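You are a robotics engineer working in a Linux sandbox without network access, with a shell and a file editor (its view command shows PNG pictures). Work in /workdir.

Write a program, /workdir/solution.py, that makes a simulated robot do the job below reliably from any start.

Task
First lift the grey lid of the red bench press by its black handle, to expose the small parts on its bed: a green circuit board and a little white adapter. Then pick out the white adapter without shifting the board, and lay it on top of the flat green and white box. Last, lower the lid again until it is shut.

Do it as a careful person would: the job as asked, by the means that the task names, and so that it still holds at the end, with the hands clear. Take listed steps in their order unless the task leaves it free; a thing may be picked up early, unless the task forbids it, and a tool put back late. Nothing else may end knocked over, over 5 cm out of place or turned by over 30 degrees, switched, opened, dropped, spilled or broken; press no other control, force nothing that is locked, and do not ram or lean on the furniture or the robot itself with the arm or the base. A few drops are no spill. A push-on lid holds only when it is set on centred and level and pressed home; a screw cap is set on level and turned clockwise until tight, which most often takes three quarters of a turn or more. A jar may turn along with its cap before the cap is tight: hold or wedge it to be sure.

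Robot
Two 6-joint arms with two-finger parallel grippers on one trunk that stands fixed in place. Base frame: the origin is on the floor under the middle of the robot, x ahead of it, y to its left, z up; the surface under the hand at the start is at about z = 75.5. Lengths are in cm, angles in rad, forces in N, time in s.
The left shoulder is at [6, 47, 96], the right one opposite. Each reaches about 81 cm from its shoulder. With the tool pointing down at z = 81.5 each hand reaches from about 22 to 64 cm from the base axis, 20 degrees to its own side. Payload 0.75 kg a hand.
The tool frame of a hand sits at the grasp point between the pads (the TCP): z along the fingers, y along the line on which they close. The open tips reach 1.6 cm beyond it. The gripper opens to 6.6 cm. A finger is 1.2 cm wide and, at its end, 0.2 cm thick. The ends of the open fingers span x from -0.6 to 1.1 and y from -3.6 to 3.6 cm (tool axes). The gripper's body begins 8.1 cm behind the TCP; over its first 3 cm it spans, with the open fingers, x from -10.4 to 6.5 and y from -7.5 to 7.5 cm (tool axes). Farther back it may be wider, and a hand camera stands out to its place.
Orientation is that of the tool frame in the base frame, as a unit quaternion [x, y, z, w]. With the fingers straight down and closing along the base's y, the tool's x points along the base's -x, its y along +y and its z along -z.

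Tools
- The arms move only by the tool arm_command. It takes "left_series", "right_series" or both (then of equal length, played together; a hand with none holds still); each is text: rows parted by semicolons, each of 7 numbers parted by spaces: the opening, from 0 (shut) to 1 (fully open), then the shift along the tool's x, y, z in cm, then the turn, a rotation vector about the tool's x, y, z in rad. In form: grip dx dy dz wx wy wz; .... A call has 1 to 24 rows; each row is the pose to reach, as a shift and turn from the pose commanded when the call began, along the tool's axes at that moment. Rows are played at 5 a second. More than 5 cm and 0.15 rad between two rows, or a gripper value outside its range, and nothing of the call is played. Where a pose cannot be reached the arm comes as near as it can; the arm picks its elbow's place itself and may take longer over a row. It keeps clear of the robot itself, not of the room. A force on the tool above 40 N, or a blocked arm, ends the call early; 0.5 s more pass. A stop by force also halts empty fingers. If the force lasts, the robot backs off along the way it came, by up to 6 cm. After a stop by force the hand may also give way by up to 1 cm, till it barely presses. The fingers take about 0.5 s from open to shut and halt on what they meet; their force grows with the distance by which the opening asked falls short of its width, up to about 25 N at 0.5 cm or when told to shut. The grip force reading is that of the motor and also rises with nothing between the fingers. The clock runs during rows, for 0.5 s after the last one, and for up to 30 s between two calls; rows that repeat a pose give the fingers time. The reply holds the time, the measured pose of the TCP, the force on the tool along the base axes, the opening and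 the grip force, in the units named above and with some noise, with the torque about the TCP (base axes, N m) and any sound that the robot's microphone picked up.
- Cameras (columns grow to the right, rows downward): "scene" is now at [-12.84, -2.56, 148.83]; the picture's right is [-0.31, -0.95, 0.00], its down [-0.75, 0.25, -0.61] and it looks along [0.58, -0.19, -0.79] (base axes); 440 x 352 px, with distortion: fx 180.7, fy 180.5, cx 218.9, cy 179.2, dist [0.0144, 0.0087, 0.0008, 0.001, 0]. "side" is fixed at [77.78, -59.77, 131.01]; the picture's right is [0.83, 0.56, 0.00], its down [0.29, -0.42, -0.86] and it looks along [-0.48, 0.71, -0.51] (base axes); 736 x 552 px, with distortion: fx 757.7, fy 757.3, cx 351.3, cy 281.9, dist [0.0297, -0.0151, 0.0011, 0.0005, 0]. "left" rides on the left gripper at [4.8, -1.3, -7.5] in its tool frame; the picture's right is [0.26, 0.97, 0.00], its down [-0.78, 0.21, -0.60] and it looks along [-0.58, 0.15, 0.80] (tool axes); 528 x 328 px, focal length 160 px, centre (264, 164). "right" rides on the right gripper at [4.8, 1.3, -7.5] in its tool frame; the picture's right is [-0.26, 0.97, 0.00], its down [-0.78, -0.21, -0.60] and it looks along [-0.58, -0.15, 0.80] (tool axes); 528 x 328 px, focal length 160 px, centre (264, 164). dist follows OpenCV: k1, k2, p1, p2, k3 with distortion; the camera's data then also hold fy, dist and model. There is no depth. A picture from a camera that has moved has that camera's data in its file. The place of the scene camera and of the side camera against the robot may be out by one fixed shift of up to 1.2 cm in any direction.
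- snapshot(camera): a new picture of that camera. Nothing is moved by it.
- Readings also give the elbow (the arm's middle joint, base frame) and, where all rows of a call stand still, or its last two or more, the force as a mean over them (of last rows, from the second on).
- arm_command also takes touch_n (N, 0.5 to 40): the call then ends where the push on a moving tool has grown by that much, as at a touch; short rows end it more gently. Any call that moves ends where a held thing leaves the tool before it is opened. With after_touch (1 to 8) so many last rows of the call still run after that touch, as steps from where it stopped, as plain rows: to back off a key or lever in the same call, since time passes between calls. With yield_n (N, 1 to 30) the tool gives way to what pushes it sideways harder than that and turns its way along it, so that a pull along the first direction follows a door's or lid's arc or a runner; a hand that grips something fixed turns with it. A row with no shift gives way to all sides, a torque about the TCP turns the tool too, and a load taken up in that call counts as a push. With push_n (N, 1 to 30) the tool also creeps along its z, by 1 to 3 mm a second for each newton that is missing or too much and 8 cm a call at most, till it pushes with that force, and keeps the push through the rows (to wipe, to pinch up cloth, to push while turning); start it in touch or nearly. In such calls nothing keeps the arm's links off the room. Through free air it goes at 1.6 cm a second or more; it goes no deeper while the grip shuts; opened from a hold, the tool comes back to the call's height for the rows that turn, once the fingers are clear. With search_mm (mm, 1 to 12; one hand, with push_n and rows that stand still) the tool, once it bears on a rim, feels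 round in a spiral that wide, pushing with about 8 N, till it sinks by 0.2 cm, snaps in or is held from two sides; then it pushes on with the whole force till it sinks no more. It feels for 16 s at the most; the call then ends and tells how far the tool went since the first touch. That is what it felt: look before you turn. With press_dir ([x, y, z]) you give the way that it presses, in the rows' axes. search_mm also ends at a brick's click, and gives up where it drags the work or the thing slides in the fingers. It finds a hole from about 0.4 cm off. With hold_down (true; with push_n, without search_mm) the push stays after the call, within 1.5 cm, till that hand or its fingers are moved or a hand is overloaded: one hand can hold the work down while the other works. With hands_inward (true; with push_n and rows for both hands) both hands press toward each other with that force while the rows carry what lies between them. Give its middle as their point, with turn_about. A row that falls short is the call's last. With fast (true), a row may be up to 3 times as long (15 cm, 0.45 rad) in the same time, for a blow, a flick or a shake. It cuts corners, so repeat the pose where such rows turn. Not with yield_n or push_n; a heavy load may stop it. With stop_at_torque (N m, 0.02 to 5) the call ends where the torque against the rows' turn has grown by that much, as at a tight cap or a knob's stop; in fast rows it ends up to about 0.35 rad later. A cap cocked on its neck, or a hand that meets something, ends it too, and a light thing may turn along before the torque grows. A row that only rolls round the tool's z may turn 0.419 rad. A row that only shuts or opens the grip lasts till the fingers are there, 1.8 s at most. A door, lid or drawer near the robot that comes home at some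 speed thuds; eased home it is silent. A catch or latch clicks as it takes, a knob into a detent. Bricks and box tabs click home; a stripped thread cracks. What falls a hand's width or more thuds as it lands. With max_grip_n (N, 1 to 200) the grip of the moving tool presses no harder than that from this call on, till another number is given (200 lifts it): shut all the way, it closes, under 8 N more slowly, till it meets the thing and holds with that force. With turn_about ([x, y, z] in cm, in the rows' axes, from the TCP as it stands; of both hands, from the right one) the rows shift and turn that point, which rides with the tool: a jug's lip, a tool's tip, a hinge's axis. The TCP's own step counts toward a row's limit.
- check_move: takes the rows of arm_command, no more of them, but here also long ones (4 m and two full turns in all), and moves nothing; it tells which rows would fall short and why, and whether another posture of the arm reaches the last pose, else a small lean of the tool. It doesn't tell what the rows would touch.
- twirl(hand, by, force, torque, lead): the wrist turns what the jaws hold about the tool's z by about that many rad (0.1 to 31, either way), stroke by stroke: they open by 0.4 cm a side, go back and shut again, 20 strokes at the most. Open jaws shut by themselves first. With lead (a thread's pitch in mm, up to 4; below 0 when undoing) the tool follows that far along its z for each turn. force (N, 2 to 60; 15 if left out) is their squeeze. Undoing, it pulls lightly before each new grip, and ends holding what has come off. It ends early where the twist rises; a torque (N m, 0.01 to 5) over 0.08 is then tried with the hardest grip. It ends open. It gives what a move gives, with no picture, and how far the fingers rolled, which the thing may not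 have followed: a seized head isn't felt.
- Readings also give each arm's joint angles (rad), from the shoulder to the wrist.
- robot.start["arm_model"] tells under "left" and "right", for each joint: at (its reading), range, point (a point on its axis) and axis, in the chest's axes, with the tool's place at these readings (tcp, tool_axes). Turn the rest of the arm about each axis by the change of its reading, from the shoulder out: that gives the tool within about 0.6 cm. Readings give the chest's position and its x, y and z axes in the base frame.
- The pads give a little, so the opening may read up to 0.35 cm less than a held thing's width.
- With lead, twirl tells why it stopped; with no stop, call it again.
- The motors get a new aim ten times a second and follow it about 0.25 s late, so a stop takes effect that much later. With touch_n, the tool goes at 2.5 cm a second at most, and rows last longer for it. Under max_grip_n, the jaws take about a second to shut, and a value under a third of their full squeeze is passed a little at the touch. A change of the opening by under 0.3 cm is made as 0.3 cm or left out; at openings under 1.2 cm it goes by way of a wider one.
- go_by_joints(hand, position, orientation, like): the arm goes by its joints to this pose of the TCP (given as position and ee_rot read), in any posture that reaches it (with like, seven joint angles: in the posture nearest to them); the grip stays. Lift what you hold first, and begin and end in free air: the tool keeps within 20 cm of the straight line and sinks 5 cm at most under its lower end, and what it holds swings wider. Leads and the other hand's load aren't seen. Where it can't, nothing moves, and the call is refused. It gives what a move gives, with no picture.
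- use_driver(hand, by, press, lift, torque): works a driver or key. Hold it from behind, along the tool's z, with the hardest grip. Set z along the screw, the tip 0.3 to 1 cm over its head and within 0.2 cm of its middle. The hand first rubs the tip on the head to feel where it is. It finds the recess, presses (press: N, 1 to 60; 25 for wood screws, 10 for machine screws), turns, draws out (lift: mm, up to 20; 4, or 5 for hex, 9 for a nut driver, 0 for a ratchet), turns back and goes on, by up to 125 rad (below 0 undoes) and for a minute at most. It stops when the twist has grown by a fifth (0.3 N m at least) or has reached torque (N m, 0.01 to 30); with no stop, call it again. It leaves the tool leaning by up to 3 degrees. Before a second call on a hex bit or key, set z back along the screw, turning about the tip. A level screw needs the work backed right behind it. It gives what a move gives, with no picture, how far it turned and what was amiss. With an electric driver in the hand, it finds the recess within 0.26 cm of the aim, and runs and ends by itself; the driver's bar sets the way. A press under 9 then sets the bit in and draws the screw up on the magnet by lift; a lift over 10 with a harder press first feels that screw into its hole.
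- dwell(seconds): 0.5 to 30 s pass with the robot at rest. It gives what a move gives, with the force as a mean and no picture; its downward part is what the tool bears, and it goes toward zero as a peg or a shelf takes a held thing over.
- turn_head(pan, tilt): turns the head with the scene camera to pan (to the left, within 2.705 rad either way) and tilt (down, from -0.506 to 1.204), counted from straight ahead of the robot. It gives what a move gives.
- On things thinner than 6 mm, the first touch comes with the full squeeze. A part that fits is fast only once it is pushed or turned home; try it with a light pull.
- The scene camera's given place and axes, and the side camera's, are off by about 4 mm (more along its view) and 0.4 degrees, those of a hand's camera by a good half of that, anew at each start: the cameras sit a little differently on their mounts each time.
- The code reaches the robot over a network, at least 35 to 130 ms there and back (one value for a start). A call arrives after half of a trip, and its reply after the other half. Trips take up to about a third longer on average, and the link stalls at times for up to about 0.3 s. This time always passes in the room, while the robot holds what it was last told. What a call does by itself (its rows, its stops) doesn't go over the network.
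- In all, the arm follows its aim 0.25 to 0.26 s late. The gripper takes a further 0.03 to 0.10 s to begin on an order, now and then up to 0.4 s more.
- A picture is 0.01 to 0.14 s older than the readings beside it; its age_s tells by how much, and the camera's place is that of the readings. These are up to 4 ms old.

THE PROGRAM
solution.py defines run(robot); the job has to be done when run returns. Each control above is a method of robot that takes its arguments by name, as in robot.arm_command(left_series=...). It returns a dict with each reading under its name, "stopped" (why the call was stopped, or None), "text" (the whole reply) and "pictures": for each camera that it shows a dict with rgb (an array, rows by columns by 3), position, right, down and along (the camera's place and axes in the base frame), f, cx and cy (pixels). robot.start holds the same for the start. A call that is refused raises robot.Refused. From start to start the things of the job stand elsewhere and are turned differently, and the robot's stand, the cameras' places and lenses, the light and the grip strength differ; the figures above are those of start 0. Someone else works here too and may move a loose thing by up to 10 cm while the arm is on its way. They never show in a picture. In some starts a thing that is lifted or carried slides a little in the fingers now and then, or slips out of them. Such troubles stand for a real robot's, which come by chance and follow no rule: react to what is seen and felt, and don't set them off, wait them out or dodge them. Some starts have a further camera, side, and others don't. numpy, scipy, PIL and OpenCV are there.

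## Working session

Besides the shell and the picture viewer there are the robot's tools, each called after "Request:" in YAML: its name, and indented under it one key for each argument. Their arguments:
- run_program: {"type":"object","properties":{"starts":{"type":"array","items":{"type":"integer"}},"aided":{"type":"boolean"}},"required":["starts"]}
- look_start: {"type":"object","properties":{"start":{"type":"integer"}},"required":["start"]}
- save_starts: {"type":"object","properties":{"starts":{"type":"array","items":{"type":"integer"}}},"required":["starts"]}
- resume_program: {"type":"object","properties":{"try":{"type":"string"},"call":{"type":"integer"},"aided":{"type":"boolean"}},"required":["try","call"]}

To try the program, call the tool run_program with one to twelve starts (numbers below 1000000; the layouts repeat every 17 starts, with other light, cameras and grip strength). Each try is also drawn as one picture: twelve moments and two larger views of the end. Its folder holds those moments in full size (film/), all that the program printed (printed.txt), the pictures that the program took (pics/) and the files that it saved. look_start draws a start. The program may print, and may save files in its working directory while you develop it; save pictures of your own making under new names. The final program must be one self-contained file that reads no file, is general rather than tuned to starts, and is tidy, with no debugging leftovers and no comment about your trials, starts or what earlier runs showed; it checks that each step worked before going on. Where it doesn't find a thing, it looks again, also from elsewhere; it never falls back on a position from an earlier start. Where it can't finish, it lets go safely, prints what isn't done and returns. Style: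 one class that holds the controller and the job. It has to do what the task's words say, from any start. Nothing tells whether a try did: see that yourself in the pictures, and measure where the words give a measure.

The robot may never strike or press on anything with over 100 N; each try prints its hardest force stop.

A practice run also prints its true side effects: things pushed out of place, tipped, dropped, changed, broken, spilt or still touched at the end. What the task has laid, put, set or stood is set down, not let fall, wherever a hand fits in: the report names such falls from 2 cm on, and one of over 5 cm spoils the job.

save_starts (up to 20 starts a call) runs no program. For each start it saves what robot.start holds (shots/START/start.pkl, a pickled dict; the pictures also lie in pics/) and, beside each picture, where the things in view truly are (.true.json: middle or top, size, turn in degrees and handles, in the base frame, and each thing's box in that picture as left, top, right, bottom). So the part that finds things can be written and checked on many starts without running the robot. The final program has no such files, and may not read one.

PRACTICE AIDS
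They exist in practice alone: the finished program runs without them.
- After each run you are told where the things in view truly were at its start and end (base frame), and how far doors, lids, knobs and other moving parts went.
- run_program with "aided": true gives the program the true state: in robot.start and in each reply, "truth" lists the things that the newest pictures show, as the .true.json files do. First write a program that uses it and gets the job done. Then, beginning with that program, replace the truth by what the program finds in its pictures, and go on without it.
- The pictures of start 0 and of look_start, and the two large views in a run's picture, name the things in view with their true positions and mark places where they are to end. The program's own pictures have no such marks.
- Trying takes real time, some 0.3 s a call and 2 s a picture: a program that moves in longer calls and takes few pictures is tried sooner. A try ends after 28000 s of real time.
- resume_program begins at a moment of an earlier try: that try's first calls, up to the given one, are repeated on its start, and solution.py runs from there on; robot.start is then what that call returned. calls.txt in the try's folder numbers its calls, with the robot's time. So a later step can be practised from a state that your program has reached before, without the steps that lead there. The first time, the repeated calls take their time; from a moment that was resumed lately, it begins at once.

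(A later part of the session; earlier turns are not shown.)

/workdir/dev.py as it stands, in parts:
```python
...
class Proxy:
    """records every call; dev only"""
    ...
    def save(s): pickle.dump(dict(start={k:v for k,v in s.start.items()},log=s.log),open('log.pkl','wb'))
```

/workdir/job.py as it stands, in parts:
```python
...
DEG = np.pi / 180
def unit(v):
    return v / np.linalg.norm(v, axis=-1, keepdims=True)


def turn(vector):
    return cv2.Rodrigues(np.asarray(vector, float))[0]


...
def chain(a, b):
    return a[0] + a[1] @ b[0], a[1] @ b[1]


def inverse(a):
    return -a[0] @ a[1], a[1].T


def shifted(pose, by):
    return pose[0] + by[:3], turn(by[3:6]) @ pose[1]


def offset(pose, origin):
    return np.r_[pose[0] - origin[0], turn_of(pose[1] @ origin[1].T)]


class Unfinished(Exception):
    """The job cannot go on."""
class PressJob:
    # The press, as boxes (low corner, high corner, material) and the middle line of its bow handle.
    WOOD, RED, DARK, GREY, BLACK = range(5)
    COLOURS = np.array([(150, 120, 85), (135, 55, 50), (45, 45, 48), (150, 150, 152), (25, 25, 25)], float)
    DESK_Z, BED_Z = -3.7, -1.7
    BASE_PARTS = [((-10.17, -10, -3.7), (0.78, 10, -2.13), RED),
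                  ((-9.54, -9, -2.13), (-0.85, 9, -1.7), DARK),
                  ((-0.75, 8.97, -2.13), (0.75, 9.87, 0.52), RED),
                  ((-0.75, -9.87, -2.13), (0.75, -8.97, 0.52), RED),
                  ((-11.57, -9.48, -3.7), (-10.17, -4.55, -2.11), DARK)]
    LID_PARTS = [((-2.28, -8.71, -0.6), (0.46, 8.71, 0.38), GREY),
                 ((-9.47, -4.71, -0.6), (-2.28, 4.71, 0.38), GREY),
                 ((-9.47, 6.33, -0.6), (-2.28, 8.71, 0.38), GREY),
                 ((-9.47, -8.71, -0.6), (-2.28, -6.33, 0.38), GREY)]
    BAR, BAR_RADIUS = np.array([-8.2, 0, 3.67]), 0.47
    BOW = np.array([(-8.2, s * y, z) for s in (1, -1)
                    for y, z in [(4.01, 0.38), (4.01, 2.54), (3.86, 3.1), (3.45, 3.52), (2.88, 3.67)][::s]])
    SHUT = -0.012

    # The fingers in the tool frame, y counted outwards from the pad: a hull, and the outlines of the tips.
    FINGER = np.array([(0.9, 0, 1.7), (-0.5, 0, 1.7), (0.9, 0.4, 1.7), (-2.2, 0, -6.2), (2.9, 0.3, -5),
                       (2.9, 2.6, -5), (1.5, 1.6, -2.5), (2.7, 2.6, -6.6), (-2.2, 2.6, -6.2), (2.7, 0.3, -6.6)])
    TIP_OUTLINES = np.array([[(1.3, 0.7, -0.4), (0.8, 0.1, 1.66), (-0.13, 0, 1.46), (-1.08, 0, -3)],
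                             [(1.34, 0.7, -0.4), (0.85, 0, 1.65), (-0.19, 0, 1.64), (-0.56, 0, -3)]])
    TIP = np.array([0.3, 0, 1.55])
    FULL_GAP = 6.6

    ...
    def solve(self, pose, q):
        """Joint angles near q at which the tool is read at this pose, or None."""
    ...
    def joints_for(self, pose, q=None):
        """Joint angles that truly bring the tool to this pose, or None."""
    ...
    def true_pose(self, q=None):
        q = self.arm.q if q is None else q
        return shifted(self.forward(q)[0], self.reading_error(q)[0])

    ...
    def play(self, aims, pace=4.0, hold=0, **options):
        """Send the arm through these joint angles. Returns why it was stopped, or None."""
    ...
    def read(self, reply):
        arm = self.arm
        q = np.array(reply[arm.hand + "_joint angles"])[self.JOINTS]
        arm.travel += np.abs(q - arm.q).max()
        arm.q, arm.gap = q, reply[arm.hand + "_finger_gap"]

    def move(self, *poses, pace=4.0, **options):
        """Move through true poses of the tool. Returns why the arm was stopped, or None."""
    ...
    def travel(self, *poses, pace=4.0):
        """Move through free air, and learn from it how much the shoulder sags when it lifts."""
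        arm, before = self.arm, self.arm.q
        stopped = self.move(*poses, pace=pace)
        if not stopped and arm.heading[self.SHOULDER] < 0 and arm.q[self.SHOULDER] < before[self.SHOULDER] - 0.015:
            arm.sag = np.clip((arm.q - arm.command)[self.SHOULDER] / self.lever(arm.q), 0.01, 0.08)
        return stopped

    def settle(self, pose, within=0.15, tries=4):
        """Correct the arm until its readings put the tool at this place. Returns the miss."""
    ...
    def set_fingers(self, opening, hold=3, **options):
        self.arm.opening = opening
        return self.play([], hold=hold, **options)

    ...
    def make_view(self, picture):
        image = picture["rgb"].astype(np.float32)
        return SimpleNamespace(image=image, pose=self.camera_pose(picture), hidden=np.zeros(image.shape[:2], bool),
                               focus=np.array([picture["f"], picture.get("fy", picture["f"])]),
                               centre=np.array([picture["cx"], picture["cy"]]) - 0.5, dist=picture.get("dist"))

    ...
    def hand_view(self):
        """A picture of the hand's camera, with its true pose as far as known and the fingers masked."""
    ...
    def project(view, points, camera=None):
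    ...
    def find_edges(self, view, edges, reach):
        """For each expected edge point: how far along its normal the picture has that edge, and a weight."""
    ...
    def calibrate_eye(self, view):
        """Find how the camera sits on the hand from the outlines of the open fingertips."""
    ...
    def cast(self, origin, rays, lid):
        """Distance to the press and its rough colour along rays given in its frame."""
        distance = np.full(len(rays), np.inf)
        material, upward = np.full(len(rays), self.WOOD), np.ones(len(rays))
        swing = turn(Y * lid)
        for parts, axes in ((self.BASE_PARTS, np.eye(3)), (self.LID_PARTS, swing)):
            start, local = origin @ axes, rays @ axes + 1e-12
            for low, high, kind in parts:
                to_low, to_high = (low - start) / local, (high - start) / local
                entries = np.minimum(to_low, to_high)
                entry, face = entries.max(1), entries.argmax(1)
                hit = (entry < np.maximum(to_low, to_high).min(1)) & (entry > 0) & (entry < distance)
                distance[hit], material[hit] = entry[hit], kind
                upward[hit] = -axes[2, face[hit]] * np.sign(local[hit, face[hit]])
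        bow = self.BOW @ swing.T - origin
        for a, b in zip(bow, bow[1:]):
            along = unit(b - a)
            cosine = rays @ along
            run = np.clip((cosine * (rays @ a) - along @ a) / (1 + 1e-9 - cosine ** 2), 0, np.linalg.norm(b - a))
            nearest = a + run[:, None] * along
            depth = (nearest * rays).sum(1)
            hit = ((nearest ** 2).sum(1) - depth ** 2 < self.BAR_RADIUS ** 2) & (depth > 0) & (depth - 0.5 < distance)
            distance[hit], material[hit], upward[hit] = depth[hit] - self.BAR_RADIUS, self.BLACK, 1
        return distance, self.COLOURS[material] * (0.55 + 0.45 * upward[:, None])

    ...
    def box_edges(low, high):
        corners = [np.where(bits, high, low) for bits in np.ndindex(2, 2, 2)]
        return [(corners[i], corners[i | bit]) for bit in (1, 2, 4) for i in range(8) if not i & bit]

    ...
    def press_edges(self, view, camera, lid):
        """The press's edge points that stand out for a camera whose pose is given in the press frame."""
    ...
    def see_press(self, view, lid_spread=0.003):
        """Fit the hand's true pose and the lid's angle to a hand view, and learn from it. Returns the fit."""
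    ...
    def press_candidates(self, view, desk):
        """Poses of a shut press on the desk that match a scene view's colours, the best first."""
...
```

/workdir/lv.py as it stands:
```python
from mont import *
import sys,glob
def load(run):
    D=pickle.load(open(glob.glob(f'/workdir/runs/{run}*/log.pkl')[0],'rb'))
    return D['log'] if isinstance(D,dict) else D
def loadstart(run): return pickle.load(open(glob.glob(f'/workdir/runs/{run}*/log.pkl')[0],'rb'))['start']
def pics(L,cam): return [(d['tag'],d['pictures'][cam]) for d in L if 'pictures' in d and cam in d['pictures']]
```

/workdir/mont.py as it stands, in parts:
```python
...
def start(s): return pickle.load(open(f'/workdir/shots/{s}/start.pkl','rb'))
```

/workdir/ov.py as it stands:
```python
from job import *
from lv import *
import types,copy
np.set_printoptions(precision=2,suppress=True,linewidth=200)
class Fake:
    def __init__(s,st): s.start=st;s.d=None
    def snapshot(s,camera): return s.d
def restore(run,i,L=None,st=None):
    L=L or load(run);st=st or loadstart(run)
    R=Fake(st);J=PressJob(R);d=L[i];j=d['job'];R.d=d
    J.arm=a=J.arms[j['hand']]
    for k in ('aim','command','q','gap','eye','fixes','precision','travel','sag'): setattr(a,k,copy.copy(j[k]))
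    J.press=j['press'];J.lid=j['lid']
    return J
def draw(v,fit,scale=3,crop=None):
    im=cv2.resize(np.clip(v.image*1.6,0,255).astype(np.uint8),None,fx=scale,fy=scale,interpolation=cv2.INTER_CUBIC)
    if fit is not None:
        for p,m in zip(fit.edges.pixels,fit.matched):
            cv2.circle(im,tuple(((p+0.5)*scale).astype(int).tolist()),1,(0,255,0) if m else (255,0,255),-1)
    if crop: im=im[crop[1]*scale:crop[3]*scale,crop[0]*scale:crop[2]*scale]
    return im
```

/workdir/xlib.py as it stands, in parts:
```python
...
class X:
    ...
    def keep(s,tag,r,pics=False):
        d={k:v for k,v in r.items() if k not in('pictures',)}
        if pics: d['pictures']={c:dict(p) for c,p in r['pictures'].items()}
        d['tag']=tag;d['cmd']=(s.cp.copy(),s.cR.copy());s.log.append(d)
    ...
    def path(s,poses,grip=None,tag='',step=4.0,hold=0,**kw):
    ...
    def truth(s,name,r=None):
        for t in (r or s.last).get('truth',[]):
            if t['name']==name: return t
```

View /workdir/v/a.png

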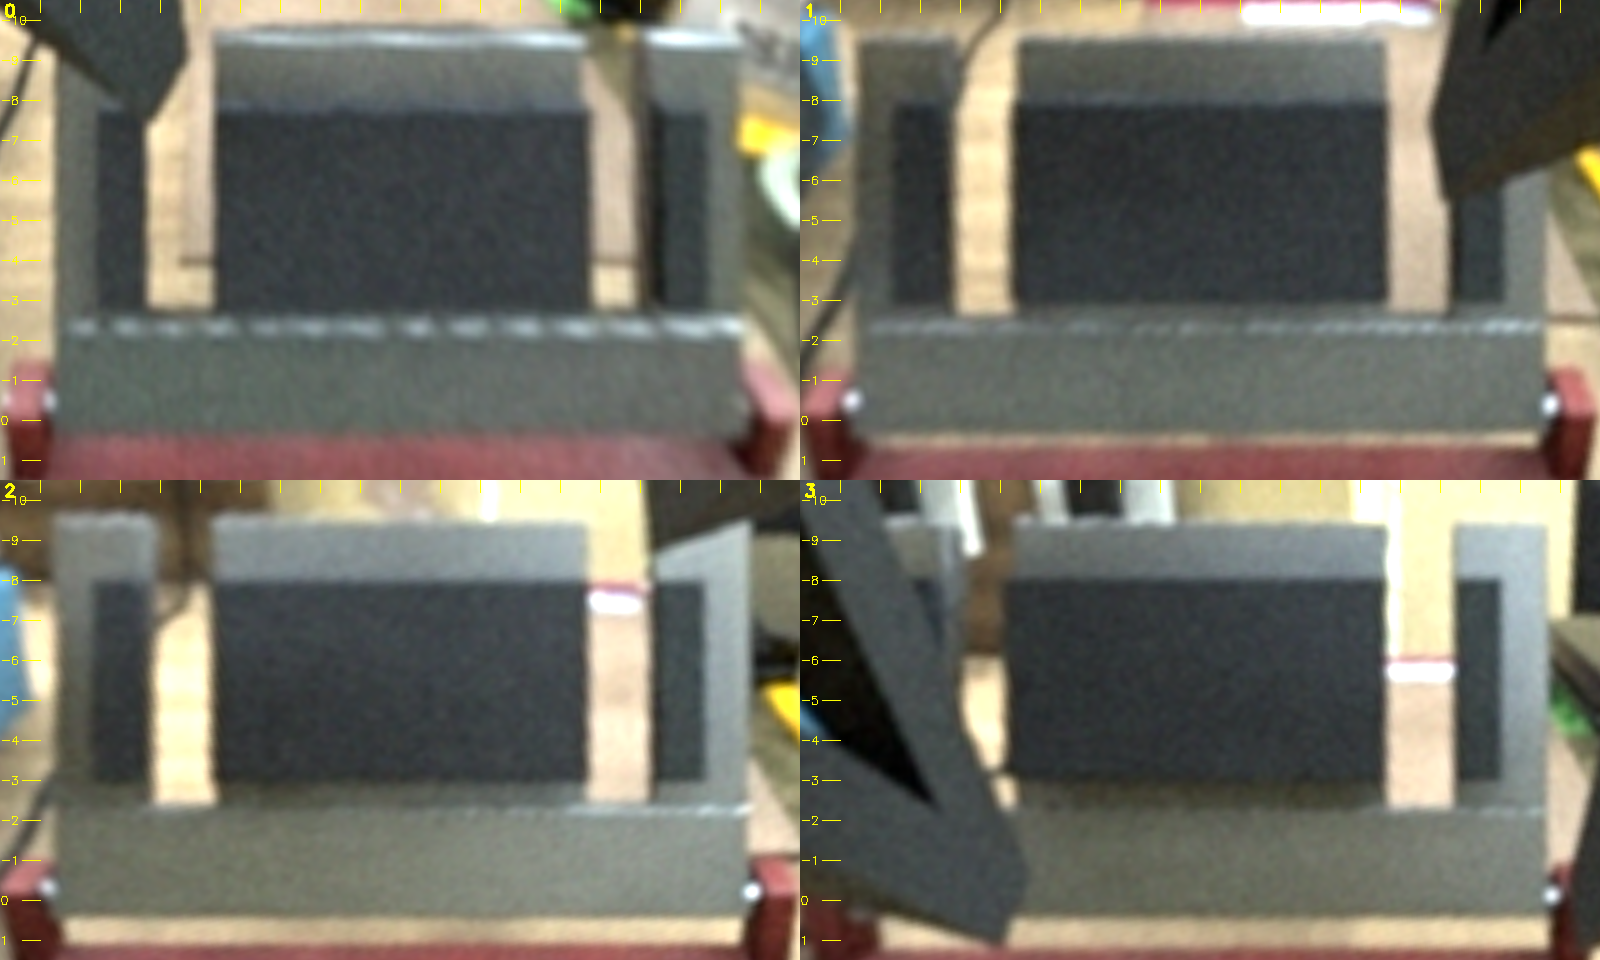

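```bash
cd /workdir; python - <<'E'
s=open('job.py').read()
s=s.replace("""                upward[hit] = -axes[2, face[hit]] * np.sign(local[hit, face[hit]])
""","""                upward[hit] = -axes[2, face[hit]] * np.sign(local[hit, face[hit]])
                material[hit & (face == 2) & (local[:, 2] > 0)] = self.DARK
""")
open('job.py','w').write(s)
E
cat > ba2.py <<'E'
from ov import *
import sys
names='bx0 bx1 by bz0 bz1 dx0 dx1 dy dz1 px0 px1 py0 py1 pz1 tx0 ty0 ty1 tz0 tz1 lx0 lx1 lx2 lz0 lz1 ly0 ly1 ly2 hx hz hy hr'.split()
P0=dict(bx0=-10.17,bx1=.78,by=10,bz0=-3.3,bz1=-2.13,dx0=-9.54,dx1=-.95,dy=9,dz1=-1.7,px0=-.75,px1=.75,py0=8.97,py1=9.87,pz1=.52,tx0=-11.57,ty0=-9.48,ty1=-4.55,tz0=-3.6,tz1=-2.11,lx0=-9.47,lx1=-2.28,lx2=.46,lz0=-.6,lz1=.38,ly0=4.71,ly1=6.33,ly2=8.71,hx=-8.2,hz=3.67,hy=4.01,hr=.47)
def setp(p):
    d=SimpleNamespace(**dict(zip(names,p)));C=PressJob
    C.BASE_PARTS=[((d.bx0,-d.by,d.bz0),(d.bx1,d.by,d.bz1),C.RED),((d.dx0,-d.dy,d.bz1),(d.dx1,d.dy,d.dz1),C.DARK),((d.px0,d.py0,d.bz1),(d.px1,d.py1,d.pz1),C.RED),((d.px0,-d.py1,d.bz1),(d.px1,-d.py0,d.pz1),C.RED),((d.tx0,d.ty0,d.tz0),(d.bx0,d.ty1,d.tz1),C.DARK)]
    C.LID_PARTS=[((d.lx1,-d.ly2,d.lz0),(d.lx2,d.ly2,d.lz1),C.GREY),((d.lx0,-d.ly0,d.lz0),(d.lx1,d.ly0,d.lz1),C.GREY),((d.lx0,d.ly1,d.lz0),(d.lx1,d.ly2,d.lz1),C.GREY),((d.lx0,-d.ly2,d.lz0),(d.lx1,-d.ly1,d.lz1),C.GREY)]
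    C.BOW=np.array([(d.hx,s*y,z) for s in (1,-1) for y,z in [(d.hy,d.lz1),(d.hy,d.hz-1.13),(d.hy-.15,d.hz-.57),(d.hy-.56,d.hz-.15),(d.hy-1.13,d.hz)][::s]]);C.BAR_RADIUS=d.hr
def lines(J,cam,lid):
    swing=turn(Y*lid)
    fixed=[l for lo,hi,_ in J.BASE_PARTS for l in J.box_edges(lo,hi)]
    sw=[l for lo,hi,_ in J.LID_PARTS for l in J.box_edges(lo,hi)]
    for a,b in zip(J.BOW,J.BOW[1:]):
        ac=unit(np.cross(b-a,cam[0]@swing-a))*J.BAR_RADIUS;sw+=[(a+ac,b+ac),(a-ac,b-ac)]
    return np.array(fixed+[(swing@a,swing@b) for a,b in sw])
if __name__=='__main__':
    p=np.array([P0[n] for n in names],float);p0=p.copy();setp(p)
    V=[]
    for run in sys.argv[1:]:
        L=load(run);st=loadstart(run)
        for i,d in enumerate(L):
            if d['call']=='snapshot' and 'right' in d['pictures'] and d['tag'] and 'press lid' in d['truth'] and d['job']['fixes']:
                J=restore(run,i,L,st);J.lid=d['truth']['press lid']['now']*DEG;v=J.hand_view();J.last_fit=None;J.see_press(v,0.002);f=J.last_fit
                if f is None or f.quality<0.5: continue
                J2=restore(run,i,L,st)
                V.append(SimpleNamespace(J=J,v=v,cam=chain(inverse(J.press),chain(shifted(J2.true_pose(v.q),f.x),J.arm.eye)),lid=d['truth']['press lid']['now']*DEG,tag=run+d['tag']))
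    print(len(V))
    for it,reach in enumerate((3,2,2,2,2,2)):
        H=np.eye(len(p))/0.3**2;g=-H@(p-p0);H[2,2]+=1e7;keep=[];Q=[]
        for w in V:
            setp(p);J=w.J;e=J.press_edges(w.v,w.cam,w.lid);m,wt=J.find_edges(w.v,e,reach);Ls=lines(J,w.cam,w.lid)
            a=Ls[:,0];dd=Ls[:,1]-a;t=np.clip(((e.points[:,None]-a)*dd).sum(2)/(dd**2).sum(1),0,1);dist=np.linalg.norm(a+t[...,None]*dd-e.points[:,None],axis=2);li=dist.argmin(1);t=t[np.arange(len(li)),li][:,None]
            A=[]
            for k in range(len(p)):
                q=p.copy();q[k]+=1e-3;setp(q);L2=lines(J,w.cam,w.lid);A.append(((J.project(w.v,L2[li,0]*(1-t)+L2[li,1]*t,w.cam)-e.pixels)*e.normals).sum(1)/1e-3)
            A=np.array(A).T;B=np.array([((J.project(w.v,e.points,shifted(w.cam,1e-4*x))-e.pixels)*e.normals).sum(1)/1e-4 for x in np.eye(6)]).T
            W=wt/(1+(m/(1.2 if it<2 else 0.7))**2)**2;Bi=np.linalg.inv(B.T@(B*W[:,None])+np.diag([30]*3+[2e4]*3));AB=A.T@(B*W[:,None]);gb=B.T@(W*m)
            H+=A.T@(A*W[:,None])-AB@Bi@AB.T;g+=A.T@(W*m)-AB@Bi@gb;keep.append((Bi,AB,gb));Q.append(((abs(m)<.8)&(wt>.2)).mean())
        s=np.linalg.solve(H,g);p+=s
        for w,(Bi,AB,gb) in zip(V,keep): w.cam=shifted(w.cam,Bi@(gb-AB.T@s))
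        print(it,np.mean(Q),np.min(Q))
    print({n:(round(a,2),round(b,2)) for n,a,b in zip(names,p0.tolist(),p.tolist())})
    print([(w.tag,round(q,2)) for w,q in zip(V,Q)])
E
python ba2.py 005 006
```

```text
57
0 0.7304777077196267 0.4779874213836478
1 0.8035631768838584 0.49586776859504134
2 0.817376738835852 0.48333333333333334
3 0.8177843068878019 0.49586776859504134
4 0.8159982086720421 0.5042016806722689
5 0.8141677414696938 0.4957983193277311
{'bx0': (-10.17, -10.18), 'bx1': (0.78, 0.72), 'by': (10.0, 10.0), 'bz0': (-3.3, -3.0), 'bz1': (-2.13, -1.95), 'dx0': (-9.54, -9.61), 'dx1': (-0.95, -1.04), 'dy': (9.0, 9.03), 'dz1': (-1.7, -1.72), 'px0': (-0.75, -0.69), 'px1': (0.75, 0.73), 'py0': (8.97, 9.1), 'py1': (9.87, 9.87), 'pz1': (0.52, 0.57), 'tx0': (-11.57, -11.52), 'ty0': (-9.48, -9.61), 'ty1': (-4.55, -4.55), 'tz0': (-3.6, -3.54), 'tz1': (-2.11, -1.96), 'lx0': (-9.47, -9.54), 'lx1': (-2.28, -2.39), 'lx2': (0.46, 0.4), 'lz0': (-0.6, -0.53), 'lz1': (0.38, 0.42), 'ly0': (4.71, 4.69), 'ly1': (6.33, 6.27), 'ly2': (8.71, 8.7), 'hx': (-8.2, -8.27), 'hz': (3.67, 3.64), 'hy': (4.01, 4.01), 'hr': (0.47, 0.47)}
[('005pre9', np.float64(0.9)), ('005pre3', np.float64(0.92)), ('005at', np.float64(0.91)), ('005shut', np.float64(0.91)), ('005held 40', np.float64(0.75)), ('005held 80', np.float64(0.94)), ('005held 90', np.float64(0.75)), ('005held 96', np.float64(0.73)), ('005  free', np.float64(0.75)), ('005  free', np.float64(0.72)), ('005held 108', np.float64(0.73)), ('005  free', np.float64(0.67)), ('005out', np.float64(0.83)), ('005view', np.float64(0.7)), ('005view', np.float64(0.75)), ('005view', np.float64(0.8)), ('005view', np.float64(0.71)), ('005view', np.float64(0.68)), ('006pre9', np.float64(0.91)), ('006pre3', np.float64(0.92)), ('006at', np.float64(0.92)), ('006shut',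 np.float64(0.88)), ('006held 104', np.float64(0.79)), ('006 1.6', np.float64(0.74)), ('006 centred', np.float64(0.82)), ('006 3.0', np.float64(0.74)), ('006 out', np.float64(0.72)), ('006 later', np.float64(0.73)), ('006 regrip', np.float64(0.77)), ('006held 98', np.float64(0.78)), ('006 1.6', np.float64(0.7)), ('006 centred', np.float64(0.75)), ('006 3.0', np.float64(0.82)), ('006 out', np.float64(0.76)), ('006 later', np.float64(0.78)), ('006 regrip', np.float64(0.79)), ('006held 93', np.float64(0.66)), ('006 1.6', np.float64(0.68)), ('006 centred', np.float64(0.5)), ('006 3.0', np.float64(0.72)), ('006 out', np.float64(0.85)), ('006 later', np.float64(0.93)), ('006 regrip', np.float64(0.97)), ('006held 88', np.float64(0.94)), ('006 1.6', np.float64(0.97)), ('006 centred', np.float64(0.94)), ('006 3.0', np.float64(0.95)), ('006 out', np.float64(0.87)), ('006 later', np.float64(0.83)), ('006 regrip', np.float64(0.91)), ('006held 83', np.float64(0.88)), ('006 1.6', np.float64(0.9)), ('006 centred', np.float64(0.89)), ('006 3.0', np.float64(0.82)), ('006 out', np.float64(0.88)), ('006 later', np.float64(0.89)), ('006 regrip', np.float64(0.94))]
```

```bash
cd /workdir; python - <<'E'
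s=open('job.py').read()
a=s.index("    COLOURS =");b=s.index("    SHUT = ")
s=s[:a]+'''    COLOURS = np.array([(150, 120, 85), (135, 55, 50), (45, 45, 48), (150, 150, 152), (25, 25, 25)], float)
    DESK_Z, BED_Z = -3.7, -1.72
    BASE_PARTS = [((-10.18, -10, -3.0), (0.72, 10, -1.95), RED),
                  ((-9.61, -9.03, -1.95), (-1.04, 9.03, BED_Z), DARK),
                  ((-0.7, 9.1, -1.95), (0.72, 9.87, 0.57), RED),
                  ((-0.7, -9.87, -1.95), (0.72, -9.1, 0.57), RED),
                  ((-11.52, -9.6, -3.54), (-10.18, -4.55, -1.96), DARK)]
    LID_PARTS = [((-2.39, -8.7, -0.53), (0.4, 8.7, 0.42), GREY),
                 ((-9.54, -4.69, -0.53), (-2.39, 4.69, 0.42), GREY),
                 ((-9.54, 6.27, -0.53), (-2.39, 8.7, 0.42), GREY),
                 ((-9.54, -8.7, -0.53), (-2.39, -6.27, 0.42), GREY)]
    BAR, BAR_RADIUS = np.array([-8.27, 0, 3.64]), 0.47
    BOW = np.array([(-8.27, s * y, z) for s in (1, -1)
                    for y, z in [(4.01, 0.42), (4.01, 2.51), (3.86, 3.07), (3.45, 3.49), (2.88, 3.64)][::s]])
    RIM, RIM_WIDTH = np.array([-8.5, 7.48, -0.05]), 2.43
'''+s[b:]
s+='''
    # ---------------------------------------------------------------- poses of the hand

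    @staticmethod
    def tool_pose(point, along, closing, at):
        """The pose that lays the tool's point at on a point, the fingers pointing and closing as given."""
        closing = unit(closing - along * (along @ closing))
        axes = np.column_stack([np.cross(closing, along), closing, along])
        return point - axes @ at, axes

    def lookout(self, lean):
        along = turn(-Y * lean) @ -Z
        return chain(self.press, self.tool_pose(np.array([-5.0, 0, 0]), along, Y, np.array([2.3, 0, 17])))

    def handle_pose(self, lid, lean, tilt, depth):
        """Fingers across the handle's bar, their tips so deep beyond its middle."""
        side, forward = self.arm.side, turn(-Y * lean)
        along = forward @ (0, side * np.sin(tilt), -np.cos(tilt))
        bar = turn(Y * lid) @ self.BAR - 1.5 * side * Y
        return chain(self.press, self.tool_pose(bar, along, -side * forward @ X, self.TIP - Z * depth))

    def rim_pose(self, lid, lean, depth):
        """Fingers on both sides of the lid's outer strip, which can swivel between them."""
        strip = turn(Y * lid) @ (self.RIM * (1, -self.arm.side, 1))
        return chain(self.press, self.tool_pose(strip, turn(-Y * lean) @ -Z, Y, self.TIP - Z * depth))

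    def ease(self, poses):
        """How well the arm does at these poses: below 0 its elbow or wrist is nearly straight."""
        q, worst = self.arm.q, np.inf
        for pose in poses:
            q = self.joints_for(pose, q)
            if q is None:
                return -np.inf
            worst = min(worst, q[self.ELBOW] - 0.8, q[self.WRIST] - 0.28, np.min(np.abs(q - self.arm.limits)) - 0.1)
        return worst

    def choose(self, options, poses_of, enough=0.05):
        """The first option whose poses the arm takes with ease, or else the easiest."""
        scores = []
        for option in options:
            scores.append(self.ease(poses_of(option)))
            if scores[-1] > enough:
                return option
        if max(scores) < -0.3:
            raise Unfinished("the arm does not reach that far")
        return options[int(np.argmax(scores))]
'''
open('job.py','w').write(s)
E
cat > solution.py <<'E'
import sys
sys.path.insert(0,'/workdir')
from job import *
from dev import Proxy
np.set_printoptions(precision=2,suppress=True,linewidth=150)
def run(robot):
    R=Proxy(robot);J=PressJob(R);R.job=J
    try: work(R,J)
    finally: R.save()
def work(R,J):
    J.arm=J.arms['left'];J.travel(J.tool_pose(np.array([30,32,106.]),-Z,Y,np.zeros(3)))
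    J.arm=arm=J.arms['right']
    c=J.press_candidates(J.make_view(R.start['pictures']['scene']),75.5)[0];J.press=c[1],turn(Z*c[2])
    def look(tag,spread=0.003):
        R.tag_=tag;v=J.hand_view();b=J.true_pose();J.last_fit=None;f=J.see_press(v,spread);d=offset(J.true_pose(),b)
        F=[d for d in R.log if 'right_wrist_force' in d][-1]
        print(tag,'ok' if f else 'FAIL',J.last_fit and round(J.last_fit.quality,2),d[:3],'lid %.1f'%(J.lid/DEG),R.truth['press lid']['now'],'gap',J.arm.gap,'F %.0f'%np.linalg.norm(F['right_wrist_force']),'el %.2f'%arm.q[2]);return R.truth['press lid']['now']
    J.travel(J.lookout(17*DEG));print(J.calibrate_eye(J.hand_view()));look('first')
    room=lambda th,ph:float(np.clip(0.46+(120-(th+ph)/DEG)*0.12,0.2,1.1))
    top=94*DEG
    H=lambda th,o,d=None:J.handle_pose(th,*o,room(th,o[0]) if d is None else d)
    opts=[(l*DEG,t*DEG) for l,t in [(12,20),(15,23),(18,26),(21,28),(24,28),(27,28),(30,28)]]
    o=J.choose(opts,lambda o:[H(0,o),H(top,o)],0.02);print(np.array(o)/DEG)
    arm.opening=3.0
    J.travel(H(0,o,-8));look('pre9')
    J.travel(H(0,o,-2.2));J.settle(H(0,o,-2.2));look('pre3')
    J.move(H(0,o),pace=1.5);J.settle(H(0,o))
    J.set_fingers(0,max_grip_n=10);look('shut')
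    J.move(*[H(t*DEG,o) for t in range(7,71,7)],pace=1.2);J.lid=68*DEG
    print('  miss',offset(H(70*DEG,o),J.true_pose())[:3]);look('held',0.08)
    J.set_fingers(1.3);print(J.settle(H(70*DEG,o)));J.lid=69*DEG;look('caged',0.05)
    print(J.move(*[H(t*DEG,o) for t in (76,82,88,94)],pace=0.8));J.lid=93*DEG
    print('  miss',offset(H(top,o),J.true_pose())[:3]);look('top',0.05)
    for k in range(4):
        print(J.play([arm.aim-0.04*np.eye(6)[J.WRIST]],pace=0.4));J.lid=min(J.lid+4*DEG,110*DEG);look('sweep',0.08)
    p=J.true_pose();print(J.travel((p[0]-4*p[1][:,2]+2*Z,p[1])));J.lid=110*DEG
    arm.opening=3.3
    J.travel(J.lookout(35*DEG));look('open',0.1)
    th=J.lid
    lean=J.choose(np.arange(30,51,5)*DEG,lambda l:[J.rim_pose(t,l,0.7) for t in (th,0)],0.15);print(lean/DEG)
    P=lambda t,d=0.7:J.rim_pose(t,lean,d)
    J.travel(P(th,-6));look('rim6',0.02);th=J.lid
    J.travel(P(th,-1.8));print(J.settle(P(th,-1.8)));look('rim2',0.02);th=J.lid
    print(J.settle(P(th,-1.8),0.1));print(J.move(P(th),pace=0.8));print('  miss',offset(P(th),J.true_pose())[:3]);look('rim0',0.02)
    J.set_fingers(0,max_grip_n=10);look('pinched',0.02)
    if J.press[0][0]<56:
        for t in (95,92,90,88,86):
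            J.move(P(t*DEG),pace=1);J.settle(P(t*DEG));J.lid=t*DEG;a=look('tip',0.05)
            J.set_fingers(3.0);R.dwell(seconds=3);b=look('  free',0.05)
            if b<60: return
            J.move(P(b*DEG),pace=1);J.settle(P(b*DEG));J.set_fingers(0);th=b*DEG
    for a,b,pace in ((th/DEG,60,1.5),(60,15,1.5),(15,1,0.5)):
        print(J.move(*[P(t*DEG) for t in np.linspace(a,b,7)[1:]],pace=pace));print('  miss',offset(P(b*DEG),J.true_pose())[:3]);J.lid=b*DEG;look('down',0.05)
    J.set_fingers(3.2);look('let go',0.03)
    J.move(P(0,-3),pace=1);J.travel(J.lookout(17*DEG));look('end',0.03)
    print([(i,d['heard']) for i,d in enumerate(R.log) if d.get('heard')])
E
```

```text
(no output)
```

Request:
run_program:
  starts: [4,7]
  aided: true

```text
start 4: the program ran to its end; ended at 76 s after 60 calls; force stops 9, the hardest at 40 N; side effects: none; picture: runs/007_start4/film.png
truly, at the start (base frame, cm): press lid middle [58.9, -13.5, 79.2], turned to -0.7 degrees (shut 0.0, open 110.0); battery box middle [37.3, 0.0, 76.4], turned 156.0 degrees; steel screw dish middle [57.7, 10.0, 76.8], turned 90.0 degrees; glue tin middle [57.5, 1.5, 76.9], turned -90.0 degrees; blue glue brush middle [55.5, 23.1, 76.3], turned 92.0 degrees; green circuit board middle [58.4, -17.5, 77.6], turned 90.0 degrees; wireless charging pad middle [58.0, -30.0, 77.0], turned -90.0 degrees; bonding press middle [58.3, -13.5, 77.7], turned -90.0 degrees; test button middle [55.0, -41.0, 77.5], slid to -0.0 (shut 0.0, open 0.2); steel tweezers middle [57.3, 36.0, 76.3], turned 86.0 degrees; tweezer arm middle [57.6, 34.9, 76.3], turned to -0.0 degrees (shut 0.0, open 4.0); battery tester middle [57.0, -45.0, 78.2], turned -90.0 degrees; tape roll middle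 [71.2, 4.5, 77.0], turned 90.0 degrees; small black battery middle [71.7, 10.0, 76.2], turned 82.0 degrees
truly, at the end (base frame, cm): press lid middle [61.1, -12.8, 79.2], turned to -0.7 degrees (shut 0.0, open 110.0); battery box middle [37.3, 0.0, 76.4], turned 156.0 degrees; green circuit board middle [59.9, -16.7, 77.6], turned 82.0 degrees; bonding press middle [60.5, -12.7, 77.7], turned -98.0 degrees; glue tin middle [57.5, 1.5, 76.9], turned -90.0 degrees; wireless charging pad middle [58.0, -30.0, 77.0], turned -90.0 degrees; spray head middle [80.1, 4.5, 88.4], turned 128.0 degrees; spray trigger middle [81.5, 2.8, 95.2], turned to -0.0 degrees (shut 0.0, open 22.0); tape roll middle [71.2, 4.5, 77.0], turned 90.0 degrees; steel screw dish middle [57.7, 10.0, 76.8], turned 90.0 degrees; glass cleaner bottle middle [79.0, 6.0, 85.6], turned 128.0 degrees; test button middle [55.0, -41.0, 77.5], slid to -0.0 (shut 0.0, open 0.2); small black battery middle [71.7, 10.0, 76.2], turned 82.0 degrees; flat brown carton middle [85.9, -9.9, 75.7], turned 90.0 degrees; battery tester middle [57.0, -45.0, 78.2], turned -90.0 degrees; screen warming plate middle [75.0, -41.0, 79.8], turned -90.0 degrees
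truly, parts that move: press lid turns from 0 (shut) to 110 (open) degrees: -0.7 at the start, -1.3 to 80.1 on the way, -0.7 at the end; test button slides from 0 (shut) to 2 (open) mm: -0 at the start, -0 to -0 on the way, -0 at the end; tweezer arm turns from 0 (shut) to 4 (open) degrees: -0 at the start, -0 to -0 on the way, -0 at the end; spray trigger turns from 0 (shut) to 22 (open) degrees: -0 at the start, -0 to -0 on the way, -0 at the end; heat switch turns from -12 (shut) to 12 (open) degrees: -12 at the start, -12 to -12 on the way, -12 at the end
True
first ok 0.93 [-0.18 -0.22 -0.01] lid -0.6 -0.7 gap 6.6 F 31 el 0.74
[30. 28.]
pre9 ok 0.89 [ 0.14  0.   -0.07] lid -0.6 -0.7 gap 3.01 F 20 el 1.75
pre3 ok 0.92 [-0.07 -0.04 -0.01] lid -0.6 -0.7 gap 3.01 F 17 el 1.63
shut ok 0.88 [-0.04  0.    0.01] lid -0.6 -1.0 gap 0.99 F 15 el 1.54
  miss [ 0.39 -0.23  0.37]
held ok 0.82 [-0.08  0.21 -0.  ] lid 67.2 67.1 gap 0.99 F 32 el 0.99
0.3954282676636503
caged ok 0.86 [0.01 0.   0.05] lid 67.5 67.4 gap 1.4 F 35 el 0.96
stopped in row 6 (right hand): the force on the tool passed its limit at 40 N (the readings are from after the stop); the commanded pose is now the measured one
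  miss [ 1.76 -0.45  0.26]
top FAIL 0.36 [0. 0. 0.] lid 93.0 77.2 gap 1.3 F 23 el 0.82
None
sweep ok 0.77 [-0.15  0.03 -0.32] lid 83.1 77.3 gap 1.49 F 15 el 0.83
None
sweep ok 0.75 [-0.06  0.1   0.09] lid 77.6 77.0 gap 1.64 F 17 el 0.83
None
sweep FAIL None [0. 0. 0.] lid 81.6 75.6 gap 1.67 F 19 el 0.84
None
sweep FAIL None [0. 0. 0.] lid 85.6 74.2 gap 1.67 F 17 el 0.84
stopped in row 2 (right hand): the force on the tool passed its limit at 40 N (the readings are from after the stop); the commanded pose is now the measured one
open FAIL 0.2 [0. 0. 0.] lid 110.0 27.0 gap 3.38 F 28 el 1.02
40.0
rim6 FAIL 0.2 [0. 0. 0.] lid 110.0 28.0 gap 3.35 F 24 el 1.07
3.1036560351280515
rim2 FAIL 0.2 [0. 0. 0.] lid 110.0 61.8 gap 4.53 F 4 el 1.08
3.103517723528912
None
  miss [ 0.63 -2.19 -1.12]
rim0 FAIL None [0. 0. 0.] lid 110.0 80.1 gap 3.44 F 24 el 0.99
pinched FAIL None [0. 0. 0.] lid 110.0 79.0 gap 1.05 F 19 el 0.98
stopped in row 5 (right hand): the held thing left the tool; the commanded pose is now the measured one
  miss [-2.44  0.17 -1.49]
down FAIL 0.19 [0. 0. 0.] lid 60.0 -0.7 gap 0.0 F 5 el 1.30
None
  miss [-0.15 -0.1  -0.48]
down FAIL 0.26 [0. 0. 0.] lid 15.0 -0.7 gap 0.0 F 7 el 1.62
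None
  miss [-0.23 -0.12 -0.95]
down FAIL 0.3 [0. 0. 0.] lid 1.0 -1.3 gap 0.0 F 10 el 1.64
let go FAIL 0.41 [0. 0. 0.] lid 1.0 -1.3 gap 3.16 F 10 el 1.64
end FAIL 0.23 [0. 0. 0.] lid 1.0 -0.7 gap 3.19 F 18 el 0.52
[(10, 'thud'), (49, 'thud')]

start 7: the program ran to its end; ended at 67 s after 57 calls; force stops 2, the hardest at 40 N; side effects: none; picture: runs/007_start7/film.png
truly, at the start (base frame, cm): press lid middle [48.9, -8.5, 79.2], turned to -0.7 degrees (shut 0.0, open 110.0); battery box middle [33.6, -20.7, 76.4], turned 149.0 degrees; wireless charging pad middle [48.0, -25.0, 77.0], turned -90.0 degrees; glue tin middle [47.5, 6.5, 76.9], turned -90.0 degrees; test button middle [45.0, -36.0, 77.5], slid to -0.0 (shut 0.0, open 0.2); steel screw dish middle [47.7, 15.0, 76.8], turned 90.0 degrees; green circuit board middle [48.4, -12.5, 77.6], turned 90.0 degrees; battery tester middle [47.0, -40.0, 78.2], turned -90.0 degrees; bonding press middle [48.3, -8.5, 77.7], turned -90.0 degrees; blue glue brush middle [45.5, 28.2, 76.3], turned 92.0 degrees; heat switch middle [57.2, -42.6, 79.0], turned to -12.0 degrees (shut -12.0, open 12.0); spray head middle [70.1, 9.6, 88.4], turned 128.0 degrees; tape roll middle [61.2, 9.5, 77.0], turned 90.0 degrees; screen warming plate middle [65.0, -36.0, 79.8], turned -90.0 degrees; blue circuit board middle [43.5, -53.0, 75.6], turned -84.0 degrees; spray trigger middle [71.5, 7.8, 95.2], turned to -0.0 degrees (shut 0.0, open 22.0)
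truly, at the end (base frame, cm): press lid middle [49.0, -8.5, 79.2], turned to -0.7 degrees (shut 0.0, open 110.0); battery box middle [33.6, -20.7, 76.4], turned 149.0 degrees; green circuit board middle [48.4, -12.5, 77.6], turned 90.0 degrees; bonding press middle [48.3, -8.5, 77.7], turned -90.0 degrees; wireless charging pad middle [48.0, -25.0, 77.0], turned -90.0 degrees; screen warming plate middle [65.0, -36.0, 79.8], turned -90.0 degrees; wireless charging pad cord middle [74.6, -22.4, 76.7]; test button middle [45.0, -36.0, 77.5], slid to -0.0 (shut 0.0, open 0.2); glue tin middle [47.5, 6.5, 76.9], turned -90.0 degrees; battery tester middle [47.0, -40.0, 78.2], turned -90.0 degrees; flat brown carton middle [75.9, -4.9, 75.7], turned 90.0 degrees; heat switch middle [57.2, -42.6, 79.0], turned to -12.0 degrees (shut -12.0, open 12.0); tape roll middle [61.2, 9.5, 77.0], turned 90.0 degrees; spray trigger middle [71.5, 7.8, 95.2], turned to -0.0 degrees (shut 0.0, open 22.0); glass cleaner bottle middle [69.0, 11.0, 85.6], turned 128.0 degrees; spray head middle [70.1, 9.6, 88.4], turned 128.0 degrees
truly, parts that move: press lid turns from 0 (shut) to 110 (open) degrees: -0.7 at the start, -1.1 to 110 on the way, -0.7 at the end; test button slides from 0 (shut) to 2 (open) mm: -0 at the start, -0 to -0 on the way, -0 at the end; heat switch turns from -12 (shut) to 12 (open) degrees: -12 at the start, -12 to -12 on the way, -12 at the end; spray trigger turns from 0 (shut) to 22 (open) degrees: -0 at the start, -0 to -0 on the way, -0 at the end; tweezer arm turns from 0 (shut) to 4 (open) degrees: -0 at the start, -0 to -0 on the way, -0 at the end
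True
first ok 0.89 [-1.22  0.27 -0.07] lid -0.6 -0.7 gap 6.6 F 21 el 1.12
[15. 23.]
pre9 ok 0.9 [-0.09  0.18  0.02] lid -0.6 -0.7 gap 3.0 F 17 el 1.71
pre3 ok 0.93 [-0.02 -0.02 -0.05] lid -0.6 -0.7 gap 3.0 F 12 el 1.66
shut ok 0.87 [ 0.01  0.01 -0.  ] lid -0.6 -1.1 gap 1.0 F 17 el 1.60
  miss [ 0.32 -0.27  0.23]
held ok 0.87 [-0.06  0.07  0.07] lid 68.3 68.5 gap 1.0 F 25 el 1.13
0.22042763792260323
caged ok 0.83 [0.02 0.03 0.01] lid 70.6 70.5 gap 1.25 F 2 el 1.12
None
  miss [-0.18  0.39  0.03]
top ok 0.93 [-0.02  0.06  0.  ] lid 96.1 96.6 gap 1.2 F 26 el 0.89
None
sweep ok 0.93 [-0.01  0.    0.  ] lid 98.1 98.3 gap 1.35 F 34 el 0.89
stopped in row 2 (right hand): the force on the tool passed its limit at 40 N (the readings are from after the stop); the commanded pose is now the measured one
sweep FAIL 0.51 [0. 0. 0.] lid 102.1 98.6 gap 1.27 F 6 el 0.88
None
sweep ok 0.88 [-0.01  0.   -0.  ] lid 98.3 98.3 gap 1.4 F 12 el 0.89
None
sweep ok 0.8 [-0.   -0.    0.02] lid 98.0 98.0 gap 1.65 F 19 el 0.90
stopped in row 3 (right hand): the force on the tool passed its limit at 40 N (the readings are from after the stop); the commanded pose is now the measured one
open FAIL 0.38 [0. 0. 0.] lid 110.0 -0.7 gap 3.33 F 19 el 1.52
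29.999999999999996
rim6 FAIL 0.25 [0. 0. 0.] lid 110.0 -0.7 gap 3.33 F 19 el 1.32
0.7683821113473925
rim2 FAIL None [0. 0. 0.] lid 110.0 -0.7 gap 3.33 F 4 el 1.28
0.80333944756285
None
  miss [-0.14 -0.02  0.77]
rim0 FAIL None [0. 0. 0.] lid 110.0 -0.7 gap 3.33 F 18 el 1.23
pinched FAIL None [0. 0. 0.] lid 110.0 -0.7 gap 0.07 F 4 el 1.23
tip FAIL 0.25 [0. 0. 0.] lid 95.0 -0.7 gap 0.07 F 23 el 1.36
  free FAIL None [0. 0. 0.] lid 95.0 -0.7 gap 2.98 F 7 el 1.36
```

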